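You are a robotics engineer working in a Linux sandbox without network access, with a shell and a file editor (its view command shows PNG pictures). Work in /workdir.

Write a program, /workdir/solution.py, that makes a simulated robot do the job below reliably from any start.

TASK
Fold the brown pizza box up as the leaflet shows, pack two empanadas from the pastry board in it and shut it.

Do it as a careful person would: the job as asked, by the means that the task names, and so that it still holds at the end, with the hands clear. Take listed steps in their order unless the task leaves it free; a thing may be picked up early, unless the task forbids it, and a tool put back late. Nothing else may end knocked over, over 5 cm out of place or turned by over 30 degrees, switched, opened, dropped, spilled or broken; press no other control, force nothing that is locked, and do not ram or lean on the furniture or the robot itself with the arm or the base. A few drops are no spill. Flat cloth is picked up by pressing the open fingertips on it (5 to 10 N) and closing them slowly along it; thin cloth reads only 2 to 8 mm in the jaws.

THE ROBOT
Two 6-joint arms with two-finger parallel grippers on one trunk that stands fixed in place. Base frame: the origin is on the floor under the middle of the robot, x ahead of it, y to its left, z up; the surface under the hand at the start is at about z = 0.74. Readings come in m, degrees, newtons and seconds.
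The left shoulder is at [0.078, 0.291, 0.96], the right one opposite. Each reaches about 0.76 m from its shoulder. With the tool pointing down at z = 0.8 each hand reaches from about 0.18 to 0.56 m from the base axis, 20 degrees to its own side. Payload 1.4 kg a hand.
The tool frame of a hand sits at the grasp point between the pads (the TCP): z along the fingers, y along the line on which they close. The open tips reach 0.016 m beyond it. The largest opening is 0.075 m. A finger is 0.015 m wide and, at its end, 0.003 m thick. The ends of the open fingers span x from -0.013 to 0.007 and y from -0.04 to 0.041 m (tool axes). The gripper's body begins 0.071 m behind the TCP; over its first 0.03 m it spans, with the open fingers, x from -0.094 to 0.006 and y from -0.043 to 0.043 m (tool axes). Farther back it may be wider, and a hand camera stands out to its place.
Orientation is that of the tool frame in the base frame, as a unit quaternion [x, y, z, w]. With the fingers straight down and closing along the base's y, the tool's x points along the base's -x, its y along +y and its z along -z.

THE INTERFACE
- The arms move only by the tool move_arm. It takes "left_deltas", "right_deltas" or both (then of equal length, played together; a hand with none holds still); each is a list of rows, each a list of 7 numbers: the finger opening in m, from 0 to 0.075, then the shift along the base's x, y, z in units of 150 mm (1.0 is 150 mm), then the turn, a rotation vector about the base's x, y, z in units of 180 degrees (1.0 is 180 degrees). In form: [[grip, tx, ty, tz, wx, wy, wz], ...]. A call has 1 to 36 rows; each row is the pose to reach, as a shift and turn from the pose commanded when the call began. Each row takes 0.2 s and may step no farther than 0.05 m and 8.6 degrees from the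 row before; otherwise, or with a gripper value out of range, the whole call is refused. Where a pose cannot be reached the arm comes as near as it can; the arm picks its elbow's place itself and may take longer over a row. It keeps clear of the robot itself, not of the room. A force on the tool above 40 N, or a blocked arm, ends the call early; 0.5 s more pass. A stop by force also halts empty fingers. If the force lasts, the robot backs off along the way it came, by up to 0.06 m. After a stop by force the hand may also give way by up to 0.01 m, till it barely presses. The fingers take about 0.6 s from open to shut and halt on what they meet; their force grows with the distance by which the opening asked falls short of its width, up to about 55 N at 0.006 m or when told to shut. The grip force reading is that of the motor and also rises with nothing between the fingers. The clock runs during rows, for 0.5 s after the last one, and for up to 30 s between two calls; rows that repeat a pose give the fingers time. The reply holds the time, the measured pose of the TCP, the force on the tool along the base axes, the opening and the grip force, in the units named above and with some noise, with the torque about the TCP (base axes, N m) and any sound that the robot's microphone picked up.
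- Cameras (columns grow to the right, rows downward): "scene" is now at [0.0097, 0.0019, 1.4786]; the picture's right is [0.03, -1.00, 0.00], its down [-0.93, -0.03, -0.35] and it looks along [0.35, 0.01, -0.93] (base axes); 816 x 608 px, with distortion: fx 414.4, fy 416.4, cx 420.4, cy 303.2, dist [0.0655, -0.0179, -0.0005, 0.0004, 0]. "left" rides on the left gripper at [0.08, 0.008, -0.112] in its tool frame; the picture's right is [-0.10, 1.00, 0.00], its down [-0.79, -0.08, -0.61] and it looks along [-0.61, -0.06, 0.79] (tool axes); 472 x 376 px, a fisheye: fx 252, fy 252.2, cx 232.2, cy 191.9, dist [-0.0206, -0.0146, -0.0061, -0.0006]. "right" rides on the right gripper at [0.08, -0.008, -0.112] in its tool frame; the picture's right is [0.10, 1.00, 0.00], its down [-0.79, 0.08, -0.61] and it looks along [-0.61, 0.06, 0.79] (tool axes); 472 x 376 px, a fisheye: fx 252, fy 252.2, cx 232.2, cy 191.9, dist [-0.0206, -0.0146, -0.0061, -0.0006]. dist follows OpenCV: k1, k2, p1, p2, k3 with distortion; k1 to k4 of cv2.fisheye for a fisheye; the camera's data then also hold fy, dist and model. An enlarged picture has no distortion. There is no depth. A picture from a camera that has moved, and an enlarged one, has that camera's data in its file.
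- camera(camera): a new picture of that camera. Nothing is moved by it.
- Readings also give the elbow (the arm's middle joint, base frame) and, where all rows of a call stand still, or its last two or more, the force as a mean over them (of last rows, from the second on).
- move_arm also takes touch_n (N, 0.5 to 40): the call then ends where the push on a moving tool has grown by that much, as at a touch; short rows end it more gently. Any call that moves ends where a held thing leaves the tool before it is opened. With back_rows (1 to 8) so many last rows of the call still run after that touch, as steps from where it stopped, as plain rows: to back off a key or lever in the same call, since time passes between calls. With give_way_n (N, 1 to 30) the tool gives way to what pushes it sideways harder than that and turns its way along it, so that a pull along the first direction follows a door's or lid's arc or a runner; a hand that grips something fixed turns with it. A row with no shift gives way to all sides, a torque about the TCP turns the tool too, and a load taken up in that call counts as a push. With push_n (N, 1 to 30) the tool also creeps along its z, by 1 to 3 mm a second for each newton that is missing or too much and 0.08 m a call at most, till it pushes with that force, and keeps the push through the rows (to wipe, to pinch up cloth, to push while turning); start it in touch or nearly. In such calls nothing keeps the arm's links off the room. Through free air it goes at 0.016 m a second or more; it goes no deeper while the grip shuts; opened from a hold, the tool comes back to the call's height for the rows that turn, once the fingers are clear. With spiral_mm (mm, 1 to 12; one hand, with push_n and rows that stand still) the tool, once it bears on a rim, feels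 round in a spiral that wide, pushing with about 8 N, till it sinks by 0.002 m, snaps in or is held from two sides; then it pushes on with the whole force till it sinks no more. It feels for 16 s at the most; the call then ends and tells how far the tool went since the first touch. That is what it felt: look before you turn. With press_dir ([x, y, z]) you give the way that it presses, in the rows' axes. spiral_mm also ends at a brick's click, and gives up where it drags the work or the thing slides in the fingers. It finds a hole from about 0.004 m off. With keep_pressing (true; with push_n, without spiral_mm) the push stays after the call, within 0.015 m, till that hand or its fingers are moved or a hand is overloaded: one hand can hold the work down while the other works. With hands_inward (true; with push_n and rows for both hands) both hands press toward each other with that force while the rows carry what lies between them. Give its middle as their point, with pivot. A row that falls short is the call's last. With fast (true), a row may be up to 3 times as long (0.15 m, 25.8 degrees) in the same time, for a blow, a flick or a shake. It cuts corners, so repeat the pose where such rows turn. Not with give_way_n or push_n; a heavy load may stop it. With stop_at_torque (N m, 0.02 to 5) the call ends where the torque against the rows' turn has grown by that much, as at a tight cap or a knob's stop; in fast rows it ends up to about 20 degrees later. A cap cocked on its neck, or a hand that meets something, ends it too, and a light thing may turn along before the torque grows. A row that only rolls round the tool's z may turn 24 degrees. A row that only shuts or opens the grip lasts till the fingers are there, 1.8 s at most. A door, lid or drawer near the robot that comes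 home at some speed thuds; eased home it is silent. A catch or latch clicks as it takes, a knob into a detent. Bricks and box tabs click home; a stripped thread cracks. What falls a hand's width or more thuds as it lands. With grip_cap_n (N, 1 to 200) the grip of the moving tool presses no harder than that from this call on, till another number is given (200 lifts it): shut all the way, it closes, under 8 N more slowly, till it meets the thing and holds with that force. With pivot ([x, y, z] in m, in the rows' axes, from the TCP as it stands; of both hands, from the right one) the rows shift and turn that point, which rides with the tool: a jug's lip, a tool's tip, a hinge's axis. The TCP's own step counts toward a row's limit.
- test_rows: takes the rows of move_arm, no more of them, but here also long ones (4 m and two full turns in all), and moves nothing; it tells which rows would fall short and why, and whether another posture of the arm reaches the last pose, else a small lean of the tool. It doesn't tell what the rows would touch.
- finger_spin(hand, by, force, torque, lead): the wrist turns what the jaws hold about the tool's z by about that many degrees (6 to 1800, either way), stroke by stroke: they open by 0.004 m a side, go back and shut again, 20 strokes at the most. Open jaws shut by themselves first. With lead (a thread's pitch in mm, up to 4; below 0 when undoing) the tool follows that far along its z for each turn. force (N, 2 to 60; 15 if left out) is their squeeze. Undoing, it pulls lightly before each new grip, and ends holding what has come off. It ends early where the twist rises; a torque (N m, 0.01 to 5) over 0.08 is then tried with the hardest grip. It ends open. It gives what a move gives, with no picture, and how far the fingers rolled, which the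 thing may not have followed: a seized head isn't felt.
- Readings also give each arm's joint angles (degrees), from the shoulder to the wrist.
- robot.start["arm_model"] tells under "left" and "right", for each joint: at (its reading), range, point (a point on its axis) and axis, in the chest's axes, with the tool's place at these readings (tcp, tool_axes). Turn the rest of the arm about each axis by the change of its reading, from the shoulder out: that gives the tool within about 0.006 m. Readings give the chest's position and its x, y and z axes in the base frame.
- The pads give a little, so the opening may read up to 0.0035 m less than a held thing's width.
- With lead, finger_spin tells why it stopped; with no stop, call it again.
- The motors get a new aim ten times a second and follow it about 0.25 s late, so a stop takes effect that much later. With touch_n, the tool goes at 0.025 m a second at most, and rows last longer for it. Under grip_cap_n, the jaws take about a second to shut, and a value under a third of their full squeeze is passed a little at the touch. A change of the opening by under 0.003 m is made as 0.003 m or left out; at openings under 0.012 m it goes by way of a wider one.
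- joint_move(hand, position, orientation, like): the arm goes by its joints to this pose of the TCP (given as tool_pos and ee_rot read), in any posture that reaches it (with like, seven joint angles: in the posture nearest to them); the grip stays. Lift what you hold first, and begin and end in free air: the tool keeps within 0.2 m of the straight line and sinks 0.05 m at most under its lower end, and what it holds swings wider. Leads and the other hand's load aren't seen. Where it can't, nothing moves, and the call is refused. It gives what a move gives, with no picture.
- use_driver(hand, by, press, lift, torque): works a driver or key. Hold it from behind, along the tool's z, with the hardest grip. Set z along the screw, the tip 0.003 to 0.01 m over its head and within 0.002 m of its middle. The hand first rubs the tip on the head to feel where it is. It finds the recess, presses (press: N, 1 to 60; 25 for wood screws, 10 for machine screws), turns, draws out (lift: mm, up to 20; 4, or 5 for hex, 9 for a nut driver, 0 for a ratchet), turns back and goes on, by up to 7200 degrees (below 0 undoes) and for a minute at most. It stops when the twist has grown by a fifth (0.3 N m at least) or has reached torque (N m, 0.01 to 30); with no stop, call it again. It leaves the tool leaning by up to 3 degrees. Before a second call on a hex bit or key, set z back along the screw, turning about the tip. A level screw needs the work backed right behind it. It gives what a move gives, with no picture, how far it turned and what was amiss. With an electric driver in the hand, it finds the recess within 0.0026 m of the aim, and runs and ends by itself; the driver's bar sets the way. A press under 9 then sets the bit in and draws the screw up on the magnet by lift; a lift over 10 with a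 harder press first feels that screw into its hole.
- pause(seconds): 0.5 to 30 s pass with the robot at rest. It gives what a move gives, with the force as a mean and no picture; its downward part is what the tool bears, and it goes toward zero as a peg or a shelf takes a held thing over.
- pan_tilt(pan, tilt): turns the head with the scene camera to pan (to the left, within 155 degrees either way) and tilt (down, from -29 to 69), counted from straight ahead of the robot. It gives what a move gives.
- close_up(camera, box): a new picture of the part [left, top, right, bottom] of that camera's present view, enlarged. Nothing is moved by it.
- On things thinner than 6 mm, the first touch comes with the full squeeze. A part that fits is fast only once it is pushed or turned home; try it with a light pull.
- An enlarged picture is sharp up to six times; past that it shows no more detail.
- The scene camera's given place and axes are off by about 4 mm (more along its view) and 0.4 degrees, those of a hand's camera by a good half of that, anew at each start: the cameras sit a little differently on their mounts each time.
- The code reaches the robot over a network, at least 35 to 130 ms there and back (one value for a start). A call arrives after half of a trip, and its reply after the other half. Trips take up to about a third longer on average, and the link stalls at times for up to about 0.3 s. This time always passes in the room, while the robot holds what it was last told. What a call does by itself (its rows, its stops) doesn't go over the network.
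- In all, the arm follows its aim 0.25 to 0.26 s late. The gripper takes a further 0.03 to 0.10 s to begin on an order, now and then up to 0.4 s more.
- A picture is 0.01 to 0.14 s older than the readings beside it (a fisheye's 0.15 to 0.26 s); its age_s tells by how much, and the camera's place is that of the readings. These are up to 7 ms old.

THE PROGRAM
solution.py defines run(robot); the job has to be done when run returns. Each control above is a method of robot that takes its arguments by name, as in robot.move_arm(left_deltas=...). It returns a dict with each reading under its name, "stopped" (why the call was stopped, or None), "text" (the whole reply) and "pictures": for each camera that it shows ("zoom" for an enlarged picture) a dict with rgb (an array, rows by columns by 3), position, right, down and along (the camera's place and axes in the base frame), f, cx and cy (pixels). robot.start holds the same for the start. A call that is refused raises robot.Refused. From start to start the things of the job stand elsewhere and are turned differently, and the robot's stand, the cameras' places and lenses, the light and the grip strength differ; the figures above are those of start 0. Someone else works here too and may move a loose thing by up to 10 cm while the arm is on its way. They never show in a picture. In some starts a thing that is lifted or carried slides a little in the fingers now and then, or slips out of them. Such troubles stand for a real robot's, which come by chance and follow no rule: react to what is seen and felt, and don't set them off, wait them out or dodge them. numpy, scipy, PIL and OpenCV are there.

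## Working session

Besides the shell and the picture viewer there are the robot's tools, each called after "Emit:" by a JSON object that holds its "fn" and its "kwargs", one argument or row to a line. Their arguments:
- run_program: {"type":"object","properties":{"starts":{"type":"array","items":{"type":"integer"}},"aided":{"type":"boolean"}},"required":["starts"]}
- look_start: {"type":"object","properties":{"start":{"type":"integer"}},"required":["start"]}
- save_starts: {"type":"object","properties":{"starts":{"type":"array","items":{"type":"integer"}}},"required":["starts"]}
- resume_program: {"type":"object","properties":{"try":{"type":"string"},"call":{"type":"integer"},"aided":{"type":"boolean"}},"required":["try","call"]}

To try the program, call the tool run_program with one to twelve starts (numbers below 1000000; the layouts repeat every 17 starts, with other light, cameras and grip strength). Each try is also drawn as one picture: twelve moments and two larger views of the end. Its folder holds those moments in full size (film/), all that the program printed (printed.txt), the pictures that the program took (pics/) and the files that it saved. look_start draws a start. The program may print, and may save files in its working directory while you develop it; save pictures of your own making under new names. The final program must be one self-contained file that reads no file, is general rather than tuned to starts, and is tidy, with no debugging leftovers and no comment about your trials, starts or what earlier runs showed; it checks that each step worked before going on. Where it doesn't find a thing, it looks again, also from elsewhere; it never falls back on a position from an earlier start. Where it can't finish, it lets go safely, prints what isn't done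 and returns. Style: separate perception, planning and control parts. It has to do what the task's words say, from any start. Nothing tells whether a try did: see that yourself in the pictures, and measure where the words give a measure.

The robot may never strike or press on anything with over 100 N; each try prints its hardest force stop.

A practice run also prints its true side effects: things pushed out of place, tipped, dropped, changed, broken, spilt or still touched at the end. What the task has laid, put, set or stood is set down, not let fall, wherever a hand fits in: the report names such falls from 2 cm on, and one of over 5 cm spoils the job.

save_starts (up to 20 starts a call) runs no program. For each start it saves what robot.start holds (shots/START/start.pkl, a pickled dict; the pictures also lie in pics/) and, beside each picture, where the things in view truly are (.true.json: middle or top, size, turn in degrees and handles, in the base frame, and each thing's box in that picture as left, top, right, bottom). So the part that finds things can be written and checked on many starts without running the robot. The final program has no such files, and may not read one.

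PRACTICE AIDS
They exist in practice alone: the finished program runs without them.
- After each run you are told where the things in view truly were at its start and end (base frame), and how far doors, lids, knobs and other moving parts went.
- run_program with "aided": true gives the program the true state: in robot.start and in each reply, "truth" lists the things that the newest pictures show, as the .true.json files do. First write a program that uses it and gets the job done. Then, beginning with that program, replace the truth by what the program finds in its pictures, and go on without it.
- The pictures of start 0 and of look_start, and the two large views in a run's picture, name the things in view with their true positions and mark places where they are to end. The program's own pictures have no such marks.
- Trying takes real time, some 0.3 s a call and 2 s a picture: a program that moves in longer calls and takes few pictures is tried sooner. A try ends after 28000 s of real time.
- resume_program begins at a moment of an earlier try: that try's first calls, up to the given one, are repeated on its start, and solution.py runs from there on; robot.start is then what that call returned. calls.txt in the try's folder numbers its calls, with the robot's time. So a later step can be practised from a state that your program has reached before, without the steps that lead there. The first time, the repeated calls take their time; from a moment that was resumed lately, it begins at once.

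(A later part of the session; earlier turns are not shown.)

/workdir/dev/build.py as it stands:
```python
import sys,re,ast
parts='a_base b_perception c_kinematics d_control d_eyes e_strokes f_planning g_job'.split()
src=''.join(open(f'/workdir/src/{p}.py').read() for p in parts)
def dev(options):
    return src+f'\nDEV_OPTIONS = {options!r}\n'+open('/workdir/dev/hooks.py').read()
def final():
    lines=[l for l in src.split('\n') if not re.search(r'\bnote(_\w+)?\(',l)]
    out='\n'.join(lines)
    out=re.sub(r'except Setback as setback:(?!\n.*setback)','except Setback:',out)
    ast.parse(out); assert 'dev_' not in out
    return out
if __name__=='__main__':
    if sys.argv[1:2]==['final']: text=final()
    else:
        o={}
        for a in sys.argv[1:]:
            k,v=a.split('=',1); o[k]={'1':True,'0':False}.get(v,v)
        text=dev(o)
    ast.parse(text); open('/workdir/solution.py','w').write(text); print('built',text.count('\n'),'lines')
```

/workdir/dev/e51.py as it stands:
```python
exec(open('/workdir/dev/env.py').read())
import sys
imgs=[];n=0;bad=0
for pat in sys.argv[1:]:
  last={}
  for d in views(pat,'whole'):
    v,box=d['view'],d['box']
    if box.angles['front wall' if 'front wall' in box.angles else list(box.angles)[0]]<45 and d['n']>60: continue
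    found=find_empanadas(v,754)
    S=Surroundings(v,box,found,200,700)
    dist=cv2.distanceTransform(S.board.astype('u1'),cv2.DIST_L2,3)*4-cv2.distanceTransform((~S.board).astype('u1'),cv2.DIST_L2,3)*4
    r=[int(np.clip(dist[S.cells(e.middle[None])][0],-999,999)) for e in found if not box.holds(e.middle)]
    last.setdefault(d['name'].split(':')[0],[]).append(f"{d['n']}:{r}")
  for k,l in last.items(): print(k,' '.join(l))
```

```bash
cd /workdir && sed -i "s/    if box.angles\['front wall'.*/    if max(box.angles.values())<45 and d['n']>60: continue/" dev/e51.py && time python3 dev/e51.py '121*' '110*' '105*' 2>&1 | cut -c1-230
```

```text
start154 9:[64, 60] 26:[64, 60] 282:[64, 60] 297:[64, 60] 448:[64, 60] 463:[64, 60] 867:[64, 58] 903:[64] 939:[]
start155 9:[69, 56] 28:[69, 58] 45:[69, 58] 239:[69, 58] 266:[69, 58] 422:[69, 58] 437:[69, 58] 695:[69, 58] 710:[69, 58] 902:[75] 942:[]
start156 7:[58, 60] 26:[58, 60] 45:[60, 60] 446:[60, 60] 461:[60, 60] 610:[60, 60] 625:[58, 60] 817:[60] 853:[]
start157 9:[45, 67] 28:[45, 67] 1011:[68] 1051:[] 329:[45, 68] 344:[45, 68] 456:[45, 68] 757:[45, 68] 772:[45, 68]
start158 7:[58, 64] 26:[60, 64] 45:[58, 64] 287:[60, 68] 302:[60, 64] 383:[61, 64] 398:[60, 64] 446:[60, 64] 461:[60, 64] 668:[60, 66] 683:[60, 68] 890:[68] 905:[72] 923:[45] 963:[]
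start159 7:[57, 61] 24:[61, 57] 41:[62, 57] 217:[64, 57] 232:[62, 57] 388:[57, 64] 403:[57, 64] 468:[64, 57] 483:[57, 64] 638:[57, 64] 653:[64, 57] 858:[57] 898:[]
start160 9:[58, 64] 28:[58, 64] 47:[58, 66] 1008:[-57] 1033:[-64] 378:[58, 66] 393:[60, 66] 460:[60, 66] 475:[60, 66] 631:[60, 66] 646:[60, 66] 844:[66] 869:[-60] 892:[-62] 907:[-62] 928:[-64] 949:[-64] 966:[-62] 983:[-66]
start161 7:[49, 68] 26:[57, 68] 379:[57, 68] 394:[57, 31] 461:[57, 68] 476:[61, 32] 602:[64, 68] 648:[56, 72] 663:[64, 68] 852:[31] 890:[]
start162 9:[64, 58] 26:[64, 58] 341:[64, 58] 356:[64, 58] 423:[64, 58] 438:[64, 58] 607:[64, 58] 609:[64, 58] 624:[64, 58] 853:[64] 891:[]
start163 9:[64, 49] 26:[64, 53] 207:[64, 49] 222:[64, 49] 316:[64, 49] 331:[64, 49] 387:[64, 49] 402:[64, 49] 469:[64, 49] 484:[64, 49] 641:[68, 49] 656:[64, 49] 841:[64] 881:[]
start164 9:[58, 65] 26:[58, 65] 1022:[] 273:[58, 65] 275:[58, 65] 290:[58, 65] 292:[58, 65] 307:[58, 65] 309:[58, 65] 324:[58, 65] 326:[58, 65] 461:[58, 65] 476:[58, 65] 687:[58, 65] 986:[65]
start170 9:[67, 58] 28:[67, 58] 47:[67, 56] 421:[69, 58] 436:[69, 58] 527:[69, 58] 542:[67, 58] 689:[69, 54] 704:[69, 58] 896:[69] 932:[]
start136 9:[58, 65] 30:[58, 65] 49:[54, 65] 241:[54, 64] 256:[67, 54] 410:[58, 67] 425:[58, 67] 596:[58, 69] 611:[54, 64] 701:[58, 69] 716:[58, 67] 943:[69] 983:[]
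start137 9:[64, 58] 26:[64, 58] 270:[64, 58] 285:[64, 58] 588:[65, 60] 603:[64, 58] 798:[65] 836:[]
start138 9:[71, 56] 28:[71, 56] 45:[73, 56] 304:[71, 58] 430:[75, 58] 445:[75, 56] 728:[75, 58] 743:[71, 56] 944:[75] 978:[]
start139 9:[60, 58] 28:[60, 58] 346:[60, 58] 361:[60, 58] 637:[58, 60] 652:[60, 58] 857:[60] 895:[]
start141 7:[53, 61] 26:[53, 61] 359:[53, 61] 374:[53, 61] 439:[53, 61] 454:[53, 62] 631:[53, 61] 646:[53, 61] 841:[62] 848:[70] 863:[72] 890:[66] 928:[]
start144 7:[61, 64] 26:[62, 64] 45:[62, 64] 241:[61, 64] 256:[62, 64] 328:[62, 53] 456:[62, 64] 471:[61, 64] 538:[64, 64] 553:[62, 64] 726:[62, 64] 741:[62, 53] 952:[55] 990:[]
start146 9:[68, 45] 26:[68, 45] 43:[72, 45] 213:[68, 45] 228:[68, 45] 338:[68, 45] 353:[64, 45] 382:[68, 45] 397:[72, 45] 453:[74, 45] 468:[68, 45] 535:[68, 45] 550:[68, 45] 731:[68, 45] 746:[64, 45] 957:[64] 999:[]
start149 9:[61, 67] 26:[59, 67] 409:[61, 66] 424:[61, 66] 494:[62, 68] 509:[61, 66] 847:[66] 883:[]
start150 7:[62, 57] 26:[45, 57] 330:[45, 57] 345:[45, 57] 401:[45, 57] 416:[45, 57] 464:[52, 57] 479:[45, 57] 503:[45, 57] 518:[45, 57] 691:[52, 57] 706:[45, 57] 897:[52] 935:[]
start151 9:[60, 64] 26:[58, 62] 340:[60, 64] 355:[58, 64] 474:[60, 64] 489:[58, 62] 917:[64] 932:[47] 972:[]
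start152 7:[60, 58] 26:[60, 58] 45:[62, 60] 370:[62, 60] 385:[62, 60] 432:[60, 60] 609:[62, 60] 624:[60, 60] 835:[62] 869:[]
start153 9:[65, 54] 30:[65, 54] 49:[65, 54]
start119 9:[65, 56] 28:[65, 56] 47:[65, 56] 236:[65, 56] 251:[65, 56] 403:[65, 56] 418:[65, 56] 426:[65, 56] 434:[65, 56] 442:[65, 56] 458:[16, 68]
start123 9:[32, 72] 30:[32, 72] 49:[32, 71] 303:[32, 76] 340:[32, 76] 355:[32, 76] 438:[32, 76] 453:[32, 72] 706:[32, 76] 721:[33, 74] 856:[77] 892:[]
start125 9:[60, 61] 26:[61, 61] 43:[64, 61] 406:[61, 61] 421:[61, 61] 469:[64, 61] 484:[61, 61] 683:[61, 61] 698:[64, 61] 877:[61] 919:[]
start126 9:[68, 56] 30:[68, 56] 51:[56, 68] 396:[68, 56] 411:[68, 56] 476:[68, 56] 491:[68, 56] 656:[68, 56] 671:[68, 56] 865:[68] 905:[]
start128 9:[64, 58] 26:[64, 58] 329:[64, 58] 385:[64, 58] 400:[64, 58] 448:[64, 58] 463:[64, 58] 626:[64, 58] 634:[64, 58] 636:[64, 58] 649:[64, 58] 651:[64, 58] 666:[64, 58] 871:[64] 907:[]
start129 9:[64, 53] 26:[64, 53] 221:[64, 53] 236:[64, 53] 361:[64, 53] 376:[64, 53] 432:[64, 53] 447:[64, 53] 449:[64, 53] 464:[64, 53] 512:[64, 53] 527:[64, 53] 718:[64, 53] 733:[64, 53] 920:[64] 960:[]
start130 9:[67, 58] 26:[67, 58] 604:[67, 58] 624:[67, 58] 821:[73] 855:[]
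start131 9:[67, 58] 28:[67, 60] 199:[67, 60] 214:[67, 58] 559:[67, 58] 574:[67, 60] 767:[67] 803:[]
start132 7:[60, 66] 24:[60, 66] 1020:[65] 1041:[65] 1062:[62] 382:[60, 66] 397:[61, 66] 483:[61, 66] 498:[60, 66] 655:[61, 67] 670:[61, 66] 867:[66] 892:[72] 915:[71] 932:[72] 955:[70] 978:[70] 997:[64]
start133 9:[57, 57] 28:[57, 57] 1014:[] 268:[57, 57] 355:[57, 57] 370:[58, 57] 426:[57, 57] 441:[57, 57] 443:[57, 57] 458:[57, 57] 506:[57, 57] 521:[57, 57] 540:[57, 57] 565:[57, 57] 580:[57, 57] 582:[57, 57] 597:[57, 57] 748:[61,
start134 9:[56, 65] 26:[65, 58] 243:[65, 58] 312:[54, 65] 327:[65, 58] 383:[67, 54] 398:[67, 60] 449:[65, 54] 464:[65, 58] 804:[76] 819:[54] 857:[]
start135 9:[64, 56] 28:[64, 56] 259:[64, 56] 412:[64, 58] 427:[64, 58] 856:[64] 883:[69] 915:[]
real	2m1.983s
user	1m51.682s
sys	0m4.676s
```

```bash
cd /workdir && python3 dev/build.py truth=0 resume=/workdir/runs/121_start160/ck_869.pkl && sed -n '/def run/,$p' dev/hooks.py | cut -c1-200; for s in 155 164 161 170; do echo == $s; grep -n "STOP" -B7 -A2 runs/121_start$s/log.txt | grep -v "PIN\|STEP" | cut -c1-200; done
```

```text
built 3055 lines
def run(robot):
    _S["robot"] = robot
    _take_truth(robot.start)
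    try:
        if DEV["resume"]:
            job, state = _load(DEV["resume"])
            _S.update(state)
            fresh = Job.__new__(Job)
            if DEV.get("steps", True):
                names = [s.what for s in job.steps]
                job.steps = [s for s in make_steps() if s.what in names]
            for arm in job.bot.arms.values():
                arm.read(robot.start)
            exec(DEV.get("do", ""), globals(), dict(job=job))
            try:
                job.work()
            except GiveUp as reason:
                note("GAVE UP", reason)
                print("gave up", reason)
        else:
            exec(DEV.get("do", ""), globals())
            _run(robot)
        note("END", "TRUE", _angles(_S["truth"]), _place())
    except _Stop:
        note("STOPPED")
    except Exception:
        note("CRASH", _tb.format_exc())
        print("CRASH", _tb.format_exc()[-400:])


_calibrate = Job.calibrate


def _dev_calibrate(self, hand):
    if DEV["stop"] == "calibrate":
        raise _Stop()
    return _calibrate(self, hand)


Job.calibrate = _dev_calibrate
== 155
80-214 300s strokes (FirstLift(left, 90, [0. 0.]),)
81-217 304s GLANCE LEFT [417.5  83.2  15.3]  err[ 2.5 -2.8 -0.7]
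82-219 306s    FirstLift l tip [-92.2  -0.6  10.4] goal [-93   0   8] F [0 0 0] R4 o75  |415,86,16
83-225 311s    FirstLift l tip [-95.8  -0.6   3.3] goal [-99   0   1] F [  0   0 -12] R13 o64  |412,84,15
84-227 312s    FirstLift l tip [-96.4  -0.2   2.2] goal [-96   0   1] F [  0   0 -27] R30 o64  |412,84,15
85-229 319s    FirstLift l tip [-96.4   0.7   2.1] goal [-96   0   1] F [  0   0 -27] R29 o63  |411,84,15
86:231 322s STOP stopped in row 6 (left hand): the force on the tool passed its limit at 40 N (the readings are from after the stop); the commanded pose is now the measured one
87-231 322s SETBACK raise the near side stopped in row 6 (left hand): the force on the tool passed its limit at 40 N (the readings are from after the stop); the commanded pose is now the measured one
--
93-239 330s strokes (FirstLift(left, 90, [-0. -8.]),)
94-242 335s GLANCE LEFT [416.5  85.   15.2]  err[ 1.5 -1.  -0.8]
95-244 337s    FirstLift l tip [-94.7   0.5  14.9] goal [-93   0  16] F [0 0 0] R3 o74 NS=11 |415,86,16
96-250 341s    FirstLift l tip [-94.9  -2.8   4.9] goal [-99   0   1] F [  0   0 -12] R12 o64  |412,85,15
97-252 343s    FirstLift l tip [-95.6  -4.    5.3] goal [-95   0   1] F [  0   0 -27] R30 o64  |412,84,15
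98-254 350s    FirstLift l tip [-95.4  -3.6   4.7] goal [-95   0   1] F [  0   0 -27] R31 o62  |412,84,15
99-256 352s    FirstLift l tip [-94.   -4.2  16.3] goal [-91   0  16] F [  4   0 -22] R26 o45 FS=89 NS=44 |415,85,16
100:258 354s STOP stopped in row 6 (left hand): the force on the tool passed its limit at 40 N (the readings are from after the stop); the commanded pose is now the measured one
101-258 354s SETBACK raise the near side stopped in row 6 (left hand): the force on the tool passed its limit at 40 N (the readings are from after the stop); the commanded pose is now the measured one
== 164
291-662 863s strokes (FirstLift(left, 90, [0. 0.]),)
292-665 868s GLANCE LEFT [369.3  93.4 -14.6]  err[-3.7 -0.6  0.4]
293-667 870s    FirstLift l tip [ 84.4 199.6  10. ] goal [ 80 200   8] F [0 0 0] R9 o75  |373,94,-15
294-673 874s    FirstLift l tip [ 83.8 197.9   1.1] goal [ 86 200   1] F [  0   0 -12] R16 o63  |375,94,-15
295-675 876s    FirstLift l tip [ 87.2 198.1   3.6] goal [ 84 200   1] F [  0   0 -26] R22 o64  |375,94,-15
296-677 883s    FirstLift l tip [ 86.3 198.    4.2] goal [ 84 200   1] F [  0   0 -34] R30 o63  |375,94,-15
297:679 885s STOP stopped in row 6 (left hand): the force on the tool passed its limit at 40 N (the readings are from after the stop); the commanded pose is now the measured one
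298-679 885s SETBACK bend the lid's far wing up stopped in row 6 (left hand): the force on the tool passed its limit at 40 N (the readings are from after the stop); the commanded pose is now the measu
== 161
243-577 711s strokes (FirstLift(left, 90, [0. 0.]),)
244-580 717s GLANCE LEFT [444.   96.2  -5.2]  err[-1.   0.2 -0.2]
245-582 718s    FirstLift l tip [ 78. 198.  16.] goal [ 80 200  15] F [0 0 0] R10 o75  |445,96,-5
246-588 723s    FirstLift l tip [ 83.4 200.1   0.4] goal [ 86 200   1] F [  0   0 -12] R17 o64  |446,96,-5
247-590 724s    FirstLift l tip [ 86.3 199.6   3.5] goal [ 83 200   1] F [  0   0 -25] R21 o64  |446,96,-5
248-592 731s    FirstLift l tip [ 86.5 199.9   3.8] goal [ 83 200   1] F [  0   0 -33] R28 o64  |446,96,-5
249:594 733s STOP stopped in row 6 (left hand): the arm was blocked (hand on something outside); the commanded pose is now the measured one
250-594 733s SETBACK bend the lid's far wing up stopped in row 6 (left hand): the arm was blocked (hand on something outside); the commanded pose is now the measured one
== 170
53-171 257s    FirstLift l tip [91.2 -6.9 17.4] goal [95  0 16] F [ -4   0 -30] R28 o56 FS=38 |368,205,18
54-173 261s    FirstLift l tip [211.8 -47.3 132.8] goal [105   0  70] F [0 0 0] R10 o75 FS=14 |384,203,17
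56-177 265s LOOK [390.7 205.5  16.9] FS:11/? FFE:0/? FBE:-1/0 err[ 6.7  2.5 -0.1]
58-177 265s strokes (Sweep(left, 90, [ 0. 15.]), Hold(right, 320, [-20. -25.]))
59-182 276s GLANCE RIGHT [394.  203.2  16.7]  err[10.   0.2 -0.3]
60:184 279s STOP stopped in row 11 (right hand): the arm was blocked (hand on something outside); the commanded pose is now the measured one
61-184 279s SETBACK raise the far side stopped in row 11 (right hand): the arm was blocked (hand on something outside); the commanded pose is now the measured one
```

```bash
cd /workdir && sed -n 164,252p src/e_strokes.py
```

```text
class FlapStroke(Stroke):
    """A stroke across the crease of `panel`, `aside` from its middle; x counts outward from the crease."""

    def __init__(self, *stance, panel, aside):
        super().__init__(*stance)
        self.panel, self.touches = panel, (panel, "wall top") if panel == "inner wall" else (panel,)
        self.outward, self.length = PANELS[panel].outward[:2], PANELS[panel].length
        self.crease = PANELS[panel].hinge[:2] + aside * np.abs(self.outward[::-1])
        self.slid = 0.0     # how much farther out the crease is felt than it was seen

    @property
    def angle(self):
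        return max(self.box.angles[self.panel], 0)

    def across(self, x, z, force=(0, 0), **details):
        return self.at((*self.crease + self.outward * (x + self.slid), z),
                       force=(*self.outward * force[0], force[1]), **details)

    def felt(self, bot, finger=None):
        place = self.where(bot, finger)
        return (place[:2] - self.crease) @ self.outward - self.slid, place[2]


class Pinch(FlapStroke):
    """One finger presses the card `inset` behind the crease; the other one closes on the flap's edge."""

    def pressing(self, inset, z, roll, opening, rows=0, force=0, grip=None, share=0, pull=0):
        """`share` is the part of the force that the outer finger bears; `pull` draws that finger against the edge."""
        return self.across(-inset, z, (-pull, -force), opening=opening, finger=-self.outward, rows=rows, grip=grip,
                           tilt=-roll * self.outward, torque=share * opening * cross(Z, (*self.outward, 0)))

    def underside(self, inset, angle, radius):
        """A point of the flap as seen from the pressing fingertip."""
        c, s = cos_sin(angle)
        return np.array([inset + radius * c + CARD / 2 * s, radius * s - CARD / 2 * (c + 1)])

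    def roll_for(self, inset, angle, overlap=0):
        """The roll at which the closing finger reaches `overlap` past the flap's edge."""
        x, z = self.underside(inset, angle, self.length)
        return np.degrees(atan2(z, x) - asin(min(1, overlap / np.hypot(x, z))))

    def opening_for(self, inset, angle, roll):
        c, s = cos_sin(roll)
        x, z = self.underside(inset, angle, np.linspace(0, self.length, 90))
        return max((x * c + z * s)[np.r_[(z * c > x * s)[:-1], True]])

    def take_bearings(self, bot, angle):
        """With the edge between the fingers: the true inset."""
        inset = bot.arms[self.hand].opening + 0.7 - self.underside(0, angle, self.length)[0]
        self.slid += inset + self.felt(bot, -self.outward)[0]
        return inset


class FirstLift(Pinch):
    """Takes a flat flap by its edge and rolls the hand, so that the flap stays a little off the table."""

    PRESS, PULL, SPAN = 27, 4, 64

    def keys(self):
        inset = 69 - self.length
        return [self.pressing(inset, 70, 0, WIDEST), self.pressing(inset - 11, CARD, -3, WIDEST, force=self.PRESS),
                self.pressing(inset - 11, CARD, 26, WIDEST, force=self.PRESS)]

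    def run(self, bot):
        inset, span = 69 - self.length, self.SPAN
        self.go(bot, self.pressing(inset, 10 + self.length * cos_sin(self.angle)[1], -2.5, WIDEST))
        bot.settle(self.hand, 2)
        # Pressing lightly, the inner finger draws the card up to the outer one, which stands on the table.
        self.go(bot, self.pressing(inset, CARD, -2.5, WIDEST, 2), self.pressing(inset, CARD, -2.5, WIDEST, 3, 12, share=5),
                self.pressing(inset - WIDEST + span, CARD, -2.7, span, 3, 12, share=5))
        inset, press = self.take_bearings(bot, self.angle), self.bearable(bot, self.PRESS)
        self.go(bot, self.pressing(inset, CARD, -2.7, span, 4, press, share=5))
        press = self.bearable(bot, press, extra=8)
        self.go(bot, self.pressing(inset, CARD, -2.7, span, 2, press, share=5),
                self.pressing(inset, CARD, -2.7, span, 5, press, SHUT, 5), cap=8)
        if bot.arms[self.hand].opening < self.length + 5:
            raise Setback("the fingers missed the edge")
        inset, aims = self.take_bearings(bot, self.angle), []
        top = max(angle for angle in range(20, 51) if self.roll_for(inset, angle) <= 26)
        for angle in np.linspace(3, top, 6):
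            roll = self.roll_for(inset, angle)
            aims.append(self.pressing(inset, CARD, roll, self.opening_for(inset, angle, roll), 1, press - roll / 6, SHUT,
                                      pull=self.PULL))
        self.go(bot, *aims, cap=23)
        self.go(bot, self.pressing(inset, CARD, roll, WIDEST, 3, 16),
                self.pressing(inset, CARD, 0.6 * roll, WIDEST, 2, 10), self.pressing(inset, 9, 0.3 * roll, WIDEST, 2),
                self.pressing(inset, 70, 0, WIDEST), cap=NO_CAP)
```

Emit:
{"fn": "resume_program", "kwargs": {
  "try": "121_start160",
  "call": 869,
  "aided": true
}}

```text
start 160: the program ran to its end; ended at 1220 s after 119 calls; force stops 1, the hardest at 40 N; side effects: none; picture: runs/122_start160/film.png
truly, at the start (base frame, m): brown pizza box middle [0.488, 0.172, 0.741], turned 32.0 degrees; empanada middle [0.46, -0.152, 0.769], turned 113.0 degrees; brown pizza box inside top [0.487, 0.173, 0.743], turned 32.0 degrees; empanada middle [0.371, -0.18, 0.769], turned 101.0 degrees; new sieve middle [0.46, -0.51, 0.786], turned -90.0 degrees; ring nut middle [0.36, -0.54, 0.75], turned -180.0 degrees; brown pizza box lid flap middle [0.342, 0.41, 0.741], turned to 0.0 degrees (shut 90.0, open 0.0); rusty sieve middle [0.57, -0.43, 0.786], turned -90.0 degrees; brown pizza box lid middle [0.388, 0.335, 0.741], turned to 0.0 degrees (shut 90.0, open 0.0); brown pizza box right lid wing middle [0.466, 0.386, 0.741], turned to 0.0 degrees (shut 90.0, open 0.0); brown pizza box left lid wing middle [0.307, 0.288, 0.741], turned to 0.0 degrees (shut 90.0, open 0.0); brown pizza box back wall middle [0.437, 0.255, 0.741], turned to -0.0 degrees (shut 90.0, open 0.0); brown pizza box right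 back ear middle [0.525, 0.309, 0.741], turned to 0.0 degrees (shut 90.0, open 0.0); pastry board middle [0.416, -0.166, 0.747], turned 108.0 degrees; brown pizza box left back ear middle [0.35, 0.201, 0.741], turned to 0.0 degrees (shut 90.0, open 0.0); scrap tray middle [0.46, -0.85, 0.755], turned -90.0 degrees
truly, at the end (base frame, m): brown pizza box middle [0.406, 0.092, 0.741], turned -9.0 degrees; empanada middle [0.437, 0.086, 0.758], turned 83.0 degrees; brown pizza box inside top [0.406, 0.093, 0.743], turned -9.0 degrees; empanada middle [0.374, 0.099, 0.758], turned 82.0 degrees; ring nut middle [0.36, -0.54, 0.75], turned -180.0 degrees; new sieve middle [0.46, -0.51, 0.786], turned -90.0 degrees; rusty sieve middle [0.57, -0.43, 0.786], turned -90.0 degrees; brown pizza box left back ear middle [0.361, 0.173, 0.763], turned to 89.6 degrees (shut 90.0, open 0.0); brown pizza box back wall middle [0.418, 0.168, 0.763], turned to 87.8 degrees (shut 90.0, open 0.0); pastry board middle [0.416, -0.166, 0.747], turned 108.0 degrees; brown pizza box left lid wing middle [0.33, 0.108, 0.765], turned to 90.6 degrees (shut 90.0, open 0.0); brown pizza box left side middle [0.325, 0.105, 0.763], turned to 89.5 degrees (shut 90.0, open 0.0); brown pizza box right back ear middle [0.474, 0.155, 0.763], turned to 89.4 degrees (shut 90.0, open 0.0); brown pizza box lid middle [0.407, 0.098, 0.782], turned to 94.5 degrees (shut 90.0, open 0.0)
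truly, parts that move: brown pizza box lid flap turns from 90 (shut) to 0 (open) degrees: 0 at the start, 0 to 109.8 on the way, 83.4 at the end; brown pizza box lid turns from 90 (shut) to 0 (open) degrees: 0 at the start, -0.2 to 94.5 on the way, 94.5 at the end; brown pizza box right lid wing turns from 90 (shut) to 0 (open) degrees: 0 at the start, 0 to 172 on the way, 89.8 at the end; brown pizza box left lid wing turns from 90 (shut) to 0 (open) degrees: 0 at the start, 0 to 172 on the way, 90.6 at the end; brown pizza box back wall turns from 90 (shut) to 0 (open) degrees: -0 at the start, -1 to 90.6 on the way, 87.8 at the end; brown pizza box right back ear turns from 90 (shut) to 0 (open) degrees: 0 at the start, -20.1 to 159.5 on the way, 89.4 at the end; brown pizza box left back ear turns from 90 (shut) to 0 (open) degrees: 0 at the start, -44.3 to 172 on the way, 89.6 at the end; brown pizza box left side turns from 90 (shut) to 0 (open) degrees: 0 at the start, 0 to 151.4 on the way, 89.5 at the end
```

```bash
cd /workdir && grep -v "PIN\|STEP" runs/122_start160/log.txt | cut -c1-170 | head -70; grep -n "STOP" runs/121_start160/log.txt | cut -c1-200
```

```text
869 1104s strokes (Fetch(right, 254, [ -6.6 -23.1]),)
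872 1108s empanadas [(([395.5, -48. ]), (754.0), 74)] TRUE [(([437.,  87., 758.]), 82), (([395., -40., 755.]), 75)]
872 1108s strokes (Fetch(right, 254, [ -6.6 -23.1]),)
874 1109s    Fetch r tip [  11.  -140.1   56.3] goal [  10 -140   53] F [0 0 0] R4 o75 g0.0  |406,93,-10
882 1114s    Fetch r tip [  12.1 -138.5   18.7] goal [  10 -140   17] F [0 0 0] R4 o75 g0.1  |406,93,-10
888 1121s    Fetch r tip [  10.5 -140.2   16.7] goal [  10 -140   17] F [0 0 0] R4 o33 g3.9  |406,93,-10
890 1124s    Fetch r tip [  10.5 -140.2   82.9] goal [  10 -140   82] F [0 0 0] R4 o74 g0.1  |406,93,-10
890 1124s SETBACK pack two empanadas the empanada is not well in the fingers
893 1128s LOOK [407.9  92.1  -9.1]  err[ 1.9 -0.9  0.9]
894 1128s empanadas [(([398., -38.]), (740.0), 70), (([440.7,  88.1]), (743.0), 82)] TRUE [(([437.,  87., 758.]), 82), (([394., -39., 755.]), 74)]
894 1128s strokes (Fetch(right, 250, [ -8.2 -22.6]),)
897 1133s empanadas [(([395.5, -38. ]), (740.0), 74)] TRUE [(([437.,  87., 758.]), 82), (([394., -39., 755.]), 74)]
897 1133s strokes (Fetch(right, 254, [ -8.8 -30.8]),)
899 1134s    Fetch r tip [   7.2 -133.5   36.8] goal [   8 -130   39] F [0 0 0] R4 o75 g0.1  |406,93,-10
903 1137s    Fetch r tip [  10.3 -128.5    4.4] goal [   8 -130    3] F [0 0 0] R5 o75 g0.1  |406,93,-10
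907 1143s    Fetch r tip [   6.  -131.4    1.2] goal [   8 -130    3] F [0 0 0] R3 o45 g2.5  |406,93,-10
909 1145s    Fetch r tip [   5.  -132.    61.9] goal [   8 -130   65] F [0 0 0] R6 o45 g1.9  |406,94,-10
911 1147s    Fetch r tip [-34.6   1.8  60.7] goal [-32   5  65] F [0 0 0] R11 o45 g2.4  |406,94,-10
912 1147s GLANCE RIGHT [405.4  92.6  -8.3]  err[-0.6 -1.4  1.7]
914 1149s    Place r tip [-33.8   0.2   6.1] goal [-32   5  11] F [0 0 0] R3 o45 g2.4  |406,94,-10
922 1155s    Place r tip [-29.3   5.7   8.7] goal [-32   5   6] F [0 0 0] R4 o55 g0.1  |406,94,-10
924 1157s    Place r tip [-29.4   5.3  70.5] goal [-32   5  68] F [0 0 0] R4 o55 g0.1  |406,94,-10
927 1161s LOOK [407.6  92.6  -9. ]  err[ 1.6 -1.4  1. ]
928 1161s empanadas [(([440.7,  88.1]), (743.0), 82), (([376.7, 100.2]), (743.0), 82)] TRUE [(([437.,  88., 758.]), 82), (([375., 101., 758.]), 82)]
928 1161s strokes (LidPush(left, 180, [ 0. 24.]), Tuck(right, 180, [  0. -15.]))
931 1166s GLANCE RIGHT [407.1  92.4  -8.8]  err[ 1.1 -1.6  1.2]
933 1168s    Tuck r tip [ -0.4 -84.9  34.5] goal [  0 -82  32] F [0 0 0] R6 o0  |406,94,-10
939 1173s    LidPush l tip [ -0.6 239.9  81.5] goal [  0 242  82] F [0 0 0] R4 o0  |406,94,-10
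941 1178s    LidPush l tip [ -1.2   1.  133.6] goal [  0   4 136] F [ 0 -1 -1] R5 o0 BW=91 FL=45 L=40 |406,92,-9
943 1180s    LidPush l tip [ -1.6 -24.2 103.3] goal [  0 -23 106] F [ 0 -1 -1] R4 o0 L=59 |406,92,-9
945 1182s    LidPush l tip [ 0.7 24.8 71.5] goal [ 0 27 70] F [ 0  0 -2] R5 o0 FBE=90 L=62 NBE=90 |406,92,-9
947 1183s    LidPush l tip [ 0.2 25.2 68.6] goal [ 0 27 70] F [ 0  0 -2] R5 o0 L=64 |406,92,-9
949 1185s    LidPush l tip [ 0.  24.9 68.6] goal [ 0 27 70] F [ 0  0 -2] R4 o0  |406,92,-9
951 1187s    Tuck r tip [  1.9 -95.5  68.6] goal [  0 -97  70] F [0 0 0] R10 o0 FL=44 |406,92,-9
956 1189s    Tuck r tip [  0.6 -85.7  66.1] goal [  0 -80  68] F [0 1 0] R12 o0 FL=54 |406,92,-9
956 1189s    LidPush l tip [ 0.1 25.3 68.7] goal [ 0 27 70] F [ 0 -1 -2] R5 o0  |406,92,-9
958 1191s    Tuck r tip [  0.2 -77.8  55.5] goal [  0 -68  60] F [0 2 0] R14 o0 BW=90 FL=76 |406,92,-9
958 1191s    LidPush l tip [ 0.  24.7 68.8] goal [ 0 27 70] F [ 0 -2 -2] R7 o0  |406,92,-9
960 1192s    Tuck r tip [  0.8 -67.   48.8] goal [  0 -58  54] F [0 3 0] R15 o0 FL=96 |406,92,-9
960 1192s    LidPush l tip [ 0.2 25.4 68.9] goal [ 0 27 70] F [ 0 -2 -3] R7 o0  |406,92,-9
962 1193s    Tuck r tip [  1.1 -62.1  47.8] goal [  0 -58  54] F [0 4 0] R10 o0 FL=106 |406,92,-9
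962 1193s    LidPush l tip [ 0.3 25.4 69.2] goal [ 0 27 70] F [ 0 -3 -3] R9 o0  |406,92,-9
964 1195s    Tuck r tip [  1.  -59.8  47.7] goal [  0 -57  54] F [0 5 0] R15 o0 BW=91 FL=110 L=63 |406,92,-9
964 1195s    LidPush l tip [ 0.2 25.7 69.3] goal [ 0 27 70] F [ 0 -3 -3] R8 o0  |406,92,-9
966 1196s    Tuck r tip [  2.9 -60.4  48. ] goal [  0 -61  49] F [0 3 0] R11 o0  |406,92,-9
966 1196s    LidPush l tip [ 0.1 25.6 68.7] goal [ 0 26 66] F [ 0 -2 -3] R9 o0  |406,92,-9
968 1198s    Tuck r tip [  1.3 -62.   41.8] goal [  0 -61  45] F [0 3 0] R3 o0 FL=108 L=65 |406,92,-9
968 1198s    LidPush l tip [ 0.3 24.6 67. ] goal [ 0 24 62] F [ 0 -2 -5] R12 o0  |406,92,-9
970 1199s    Tuck r tip [ -0.3 -65.5  42.3] goal [  0 -62  48] F [0 3 0] R10 o0 FL=106 L=73 |406,92,-9
970 1199s    LidPush l tip [ 0.6 21.9 60.5] goal [ 0 23 57] F [ 0 -2 -8] R13 o0  |406,92,-9
972 1201s    Tuck r tip [ -1.8 -68.1  42.7] goal [  0 -62  52] F [0 3 0] R2 o0 BW=87 FL=96 L=90 |406,92,-9
972 1201s    LidPush l tip [ 0.7 22.  49.5] goal [ 0 22 54] F [  0  -2 -11] R13 o0  |406,92,-9
974 1202s    Tuck r tip [ -1.7 -68.2  42.8] goal [  0 -62  56] F [0 3 0] R4 o0 FL=94 |406,92,-9
974 1202s    LidPush l tip [ 1.1 21.9 49.1] goal [ 0 22 52] F [  0  -2 -13] R17 o0  |406,92,-9
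976 1204s STOP stopped in row 4 (left hand): the force on the tool passed its limit at 40 N (the readings are from after the stop); the commanded pose is now the measured
976 1204s SETBACK shut the lid stopped in row 4 (left hand): the force on the tool passed its limit at 40 N (the readings are from after the stop); the commanded pose is 
987 1219s LOOK [407.1  90.1  -9. ] BW:88/88 L:94/94 err[ 1.1 -1.9  0. ]
988 1219s empanadas [(([423.9,  99.2]), (743.0), 352)] TRUE [(([437.,  86., 758.]), 83), (([374.,  99., 758.]), 82)]
988 1219s END TRUE BW=88 FBE=89 FFE=90 FS=90 FW=90 FL=83 W=89 IW=96 L=94 NBE=90 NFE=90 NS=90 NW=91 WT=84 |406,92,-9
369:861 1096s STOP stopped in row 8 (right hand): the held thing left the tool; the commanded pose is now the measured one
382:884 1119s STOP stopped in row 10 (right hand): the held thing left the tool; the commanded pose is now the measured one
```

```bash
cd /workdir && cat src/d_control.py
```

```text
# ---------------------------------------------------------------------------------------
# Control: soft arms that follow aims
# ---------------------------------------------------------------------------------------

SHUT = -1.0         # as an opening: squeeze
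NO_WRENCH = np.zeros(6)
NO_CAP = 200
LASTING_FORCE = 30      # if it reads more for a while, the robot may ease off by itself


@dataclass
class Aim:
    """A pose for a hand, the force and torque it is to exert there, and the rows it may take."""

    tcp: np.ndarray
    axes: np.ndarray
    opening: float = 0.0
    wrench: np.ndarray = field(default_factory=NO_WRENCH.copy)
    rows: int = 0           # 0: as many as the distance needs
    box: Box = None         # the box's state at that moment, where it differs from the stroke's start


def easing(rows):
    """Shares of a way, one for each row, that end gently."""
    return np.r_[np.arange(1, rows), rows - np.array([0.45, 0.12, 0])] / rows


class Arm:
    """Knows where a hand really is, and commands beyond an aim by what the joints will lag.

    `goal` is the wanted (joint angles, opening, wrench); `sense` is the way each joint last turned.
    """

    STIFFNESS = 1000.0 * np.array([80, 80, 80, 10, 10, 10])     # N mm for each radian
    FRICTION = np.radians([0.42, 0, 0, 0.6, 0.9, 0.95])
    FRICTION_BY_LOAD = np.radians([0, 0.17, 0.19, 0.5, 0.5, 0])
    SAG = np.radians([0, 0.1, 0.15, 0.1, 0, 0])
    FLEX = np.radians([0.055, 0.055, 0.055, 0.13, 0.13, 0.13])  # for each N m
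    PLAY = np.radians([0.2, 0.22, 0.17, 0.2, 0.2, 0.5])
    PLAY_TORQUE = np.array([0.5, 0.7, 0.7, 0.2, 0.2, 0.1])

    def __init__(self, hand, start):
        self.hand = hand
        self.motor_chain = Chain(start, hand)       # as the robot reads itself
        self.chain = copy.copy(self.motor_chain)    # as calibrated
        self.offsets, self.mount = np.zeros(6), np.zeros(6)
        self.sense, self.learned_friction = np.zeros(6), np.zeros((2, 6))
        self.read(start)
        self.accept_pose(min(self.opening, WIDEST))

    def read(self, reply):
        self.read_tcp = 1000 * np.array(reply[self.hand + "_tool_pos"])
        self.read_axes = Rotation.from_quat(reply[self.hand + "_ee_rot"]).as_matrix()
        self.read_joints = self.motor_chain.joints(self.read_tcp, self.read_axes)
        self.opening = 1000 * reply[self.hand + "_opening"]
        self.force = norm(reply[self.hand + "_contact_force"])

    def accept_pose(self, opening):
        self.commanded = (self.read_tcp, self.read_axes, opening)
        q = self.read_joints + self.offsets
        self.goal = (q + self.give(q, NO_WRENCH), opening, NO_WRENCH)

    def give(self, q, wrench):
        """How far flex and the gears' play take the joints beyond what their motors read."""
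        linkage = self.chain.linkage(q)
        torques = 1.05 * linkage.loads() - linkage.torques(wrench) / 1000
        return self.FLEX * torques + self.PLAY * np.tanh(torques / self.PLAY_TORQUE - 1.5 * self.sense)

    @property
    def joints(self):
        q = self.read_joints + self.offsets
        return q + self.give(q, self.goal[2])

    @property
    def pose(self):
        return self.chain.linkage(self.joints)

    @property
    def aim(self):
        linkage = self.chain.linkage(self.goal[0])
        return Aim(linkage.tcp, linkage.axes, *self.goal[1:])

    @property
    def shape(self):
        return Shape(self.pose, self.opening)

    def slack(self, q):
        """How many degrees the joints are from their limits; the nearly straight elbow counts for less."""
        room = (self.chain.limits + self.offsets[:, None] - q[:, None]) * (-1, 1)
        room[2, 0] /= 3.5
        return np.degrees(room.min())

    def allows(self, q, margin):
        return self.slack(q) > margin

    def headroom(self, wanted):
        """How much of that height the hand can rise straight up from its aim."""
        aim = self.aim
        while wanted > 0 and not self.allows(self.chain.joints(aim.tcp + wanted * Z, aim.axes), 2):
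            wanted -= 5
        return max(wanted, 0)

    def pushing(self, q, wrench):
        """The joint angles to command so that the hand, held back at q, exerts the wrench."""
        return q + self.chain.linkage(q).torques(wrench) / self.STIFFNESS if wrench.any() else q

    def shapes(self, q, opening, wrench=NO_WRENCH):
        """The arm as it really is, and as the robot takes it to be when it checks a command against itself."""
        return (Shape(self.chain.linkage(q), opening),
                Shape(self.motor_chain.linkage(self.pushing(q, wrench) - self.offsets), opening))

    def camera_motion(self):
        """The rigid motion from where the robot reads the hand's camera to where it really is."""
        pose = self.pose
        rotation = pose.axes @ from_rotvec(self.mount[3:]) @ self.read_axes.T
        return rotation, pose.tcp + pose.axes @ self.mount[:3] - rotation @ self.read_tcp

    def calibrate(self, sightings, touches):
        """Fits the joints' offsets, the arm's foot and the camera's mount; False if the data disagree.

        A sighting is (joint angles, TCP, axes) as the camera tells them; a touch is (joint angles, height).
        """
        spread = np.r_[[0.04] * 6, [2.5] * 3, [0.004] * 3, 6, 6, 3]

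        def misfits(x):
            found = []
            for q, tcp, axes in sightings:
                pose = self.motor_chain.linkage(q + x[:6])
                found += [tcp - pose.tcp - pose.axes @ x[6:9] - x[12:],
                          170 * to_rotvec(axes @ (pose.axes @ from_rotvec(x[9:12])).T)]
            for q, height in touches:
                pose = self.motor_chain.linkage(q + x[:6])
                found.append([2 * (height - (pose.tcp + pose.axes @ TIP)[2] - x[14])])
            return np.concatenate(found)

        x = least_squares(lambda x: np.r_[misfits(x), 0.7 * x / spread], np.zeros(15), x_scale=spread,
                          loss="soft_l1", f_scale=2).x
        errors = np.linalg.norm(misfits(x)[:6 * len(sightings)].reshape(-1, 6), axis=1)
        note(self.hand, "offsets", np.degrees(x[:6]), "mount", x[6:9], "foot", x[12:], "misfits", errors, misfits(x)[6 * len(sightings):] / 2)
        if errors.max() > 9:
            del sightings[errors.argmax()]
            return len(sightings) >= 4 and self.calibrate(sightings, touches)
        self.goal = (self.goal[0] + x[:6] - self.offsets, *self.goal[1:])
        self.offsets, self.mount, self.chain.base = x[:6], x[6:12], self.motor_chain.base + x[12:]
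        return True

    def path(self, aims, speed, spin):
        """Goals for each row along straight lines through the aims."""
        goals, a, margin = [], self.aim, min(1.5, self.slack(self.goal[0]) - 0.3)
        for b in aims:
            rotation = to_rotvec(b.axes @ a.axes.T)
            length, angle = norm(b.tcp - a.tcp), np.degrees(norm(rotation))
            rows = b.rows or max(1, int(np.ceil(5 * max(length / speed, angle / spin) - 1e-6)))
            gentle = b is aims[-1] and not b.rows and max(length / 8, angle / 1.7) > rows
            for t in easing(rows) if gentle else np.arange(1, rows + 1) / rows:
                q = self.chain.joints(a.tcp + t * (b.tcp - a.tcp), from_rotvec(t * rotation) @ a.axes)
                if not self.allows(q, margin):
                    raise NoWay(f"the {self.hand} hand cannot reach")
                opening = b.opening if SHUT in (a.opening, b.opening) else a.opening + t * (b.opening - a.opening)
                goals.append((q, opening, a.wrench + t * (b.wrench - a.wrench)))
            a = b
        return goals

    def command(self, goal):
        """Makes this the goal; returns the (TCP, axes, opening) to ask of the robot for it."""
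        q, opening, wrench = goal
        self.sense = np.clip(self.sense + (q - self.goal[0]) / np.radians(0.05), -1, 1)
        self.goal = goal
        friction = (self.FRICTION + self.FRICTION_BY_LOAD * np.abs(self.chain.linkage(q).loads())
                    + np.where(self.sense > 0, *self.learned_friction))
        q = self.pushing(q, wrench) - self.offsets - self.give(q, wrench) - self.SAG + friction * self.sense
        q[3:] = np.clip(q[3:], *(self.motor_chain.limits[3:] + [0.005, -0.005]).T)
        asked = self.motor_chain.linkage(q)
        return asked.tcp, asked.axes, float(np.clip(opening, 0, WIDEST))

    def learn(self):
        """Corrects the friction terms by what the free hand falls short; False if it is on its aim."""
        pose, aim = self.pose, self.aim
        if norm(pose.tcp - aim.tcp) < 1.2 and norm(to_rotvec(pose.axes @ aim.axes.T)) < 0.012:
            return False
        for j, error in enumerate(self.goal[0] - self.joints):
            least = np.radians((0.08, 0.08, 0.1, 0.15, 0.15, 0.3)[j])
            if abs(error) > least:
                if abs(self.sense[j]) == 1:
                    terms = self.learned_friction[int(self.sense[j] < 0)]
                    terms[j] = np.clip(terms[j] + 0.8 * error * self.sense[j], -0.012, 0.02)
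                if error * self.sense[j] > 0 or abs(error) > 2 * least:
                    self.sense[j] = np.sign(error)
        return True


class Bot:
    """Both arms, and the line to the robot."""

    def __init__(self, robot):
        self.robot = robot
        self.arms = {hand: Arm(hand, robot.start) for hand in HANDS}
        self.clicks = 0
        self.astray = set()     # the hands whose command is only roughly known

    def call(self, name, **arguments):
        try:
            reply = getattr(self.robot, name)(**arguments)
        except self.robot.Refused as refusal:
            raise NoWay(f"{name} was refused: {refusal}") from refusal
        if "left_tool_pos" in reply:
            for arm in self.arms.values():
                arm.read(reply)
        self.clicks += sum(line.count("click") for line in reply["text"].splitlines() if line.startswith("heard"))
        return reply

    def move(self, aims, speed=150, spin=25, cap=None):
        """Takes each hand through its aims. False if something slipped from the fingers on the way."""
        return self.play({hand: self.arms[hand].path(aims[hand], speed, spin) for hand in aims}, cap)

    def play(self, paths, cap=None):
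        before = {hand: (arm.goal, arm.sense) for hand, arm in self.arms.items()}
        commands, short = self._commands(paths), False
        for first in range(0, len(next(iter(commands.values()))), 36):
            batch = {hand: poses[first:first + 36] for hand, poses in commands.items()}
            arguments = {f"{hand}_deltas": self._rows(hand, poses) for hand, poses in batch.items()}
            try:
                verdict = self.call("test_rows", **arguments)["text"]
                if "short" in verdict:
                    raise NoWay(verdict)
                reply = self.call("move_arm", **arguments, **({"grip_cap_n": cap} if cap else {}))
            except NoWay:
                for hand in paths:
                    arm = self.arms[hand]
                    arm.goal, arm.sense = before[hand] if first == 0 else ((arm.joints, *arm.goal[1:]), arm.sense)
                raise
            if reply["stopped"]:
                return self._stopped(reply["stopped"], paths)
            short |= "short" in reply["text"]
            for hand, poses in batch.items():
                self.arms[hand].commanded = poses[-1]
        self._check_presses(paths)
        if short:
            self.astray.update(paths)
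            raise NoWay("a hand fell short")
        return True

    def settle(self, hand, rounds=3):
        arm = self.arms[hand]
        for _ in range(rounds):
            if arm.learn():
                self.play({hand: [arm.goal] * 2})

    def pin_down(self, hand):
        """Gives a hand in free air its command outright, if that is in doubt."""
        arm = self.arms[hand]
        tcp, axes, _ = arm.commanded
        if hand in self.astray or norm(arm.pose.tcp - arm.aim.tcp) > 18:
            note("PIN", hand, arm.pose.tcp - arm.aim.tcp)
            with suppress(NoWay):
                self.call("joint_move", hand=hand, position=(tcp / 1000).tolist(),
                          orientation=Rotation.from_matrix(axes).as_quat().tolist())
                self.astray.discard(hand)

    def _commands(self, paths):
        """The poses to ask for, as many for each hand, in steps that the robot accepts."""
        commands = {hand: [self.arms[hand].commanded] for hand in paths}
        for row in range(max(map(len, paths.values()))):
            steps = {hand: (commands[hand][-1], self.arms[hand].command(path[min(row, len(path) - 1)]))
                     for hand, path in paths.items()}
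            turns = {hand: to_rotvec(b[1] @ a[1].T) for hand, (a, b) in steps.items()}
            parts = 1 + int(max(max(norm(b[0] - a[0]) / 48, np.degrees(norm(turns[hand])) / 8.3)
                                for hand, (a, b) in steps.items()))
            for hand, (a, b) in steps.items():
                commands[hand] += [(a[0] + t * (b[0] - a[0]), from_rotvec(t * turns[hand]) @ a[1], b[2])
                                   for t in np.arange(1, parts + 1) / parts]
        return {hand: poses[1:] for hand, poses in commands.items()}

    def _rows(self, hand, poses):
        tcp, axes, _ = self.arms[hand].commanded
        return [[opening / 1000, *((p - tcp) / 150).tolist(), *(to_rotvec(r @ axes.T) / np.pi).tolist()]
                for p, r, opening in poses]

    def _check_presses(self, hands):
        hard = [hand for hand in hands if self.arms[hand].force > LASTING_FORCE + 1]
        if hard:
            note("hard", [self.arms[hand].force for hand in hard])
            self.call("pause", seconds=0.5)
            eased = [hand for hand in hard if self.arms[hand].force < LASTING_FORCE / 2]
            if eased:
                self._restart(eased)
                raise Setback("the robot eased a press off")

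    def _stopped(self, reason, paths):
        note("STOP", reason)
        pressing = {hand: [arm.goal] * 3 for hand, arm in self.arms.items() if hand not in paths and arm.goal[2].any()}
        slipped = "held thing" in reason
        self._restart(HANDS, slipped)
        if not slipped:
            raise Setback(reason)
        if pressing:
            self.play(pressing)
        return False

    def _restart(self, hands, slipped=False):
        """The robot has made these hands' measured poses their commands."""
        for hand in hands:
            arm = self.arms[hand]
            wanted, opening = arm.goal[1], np.clip(arm.opening, 0, WIDEST)
            arm.accept_pose(opening if slipped else SHUT if wanted == SHUT else max(wanted, opening))
            self.astray.add(hand)
```

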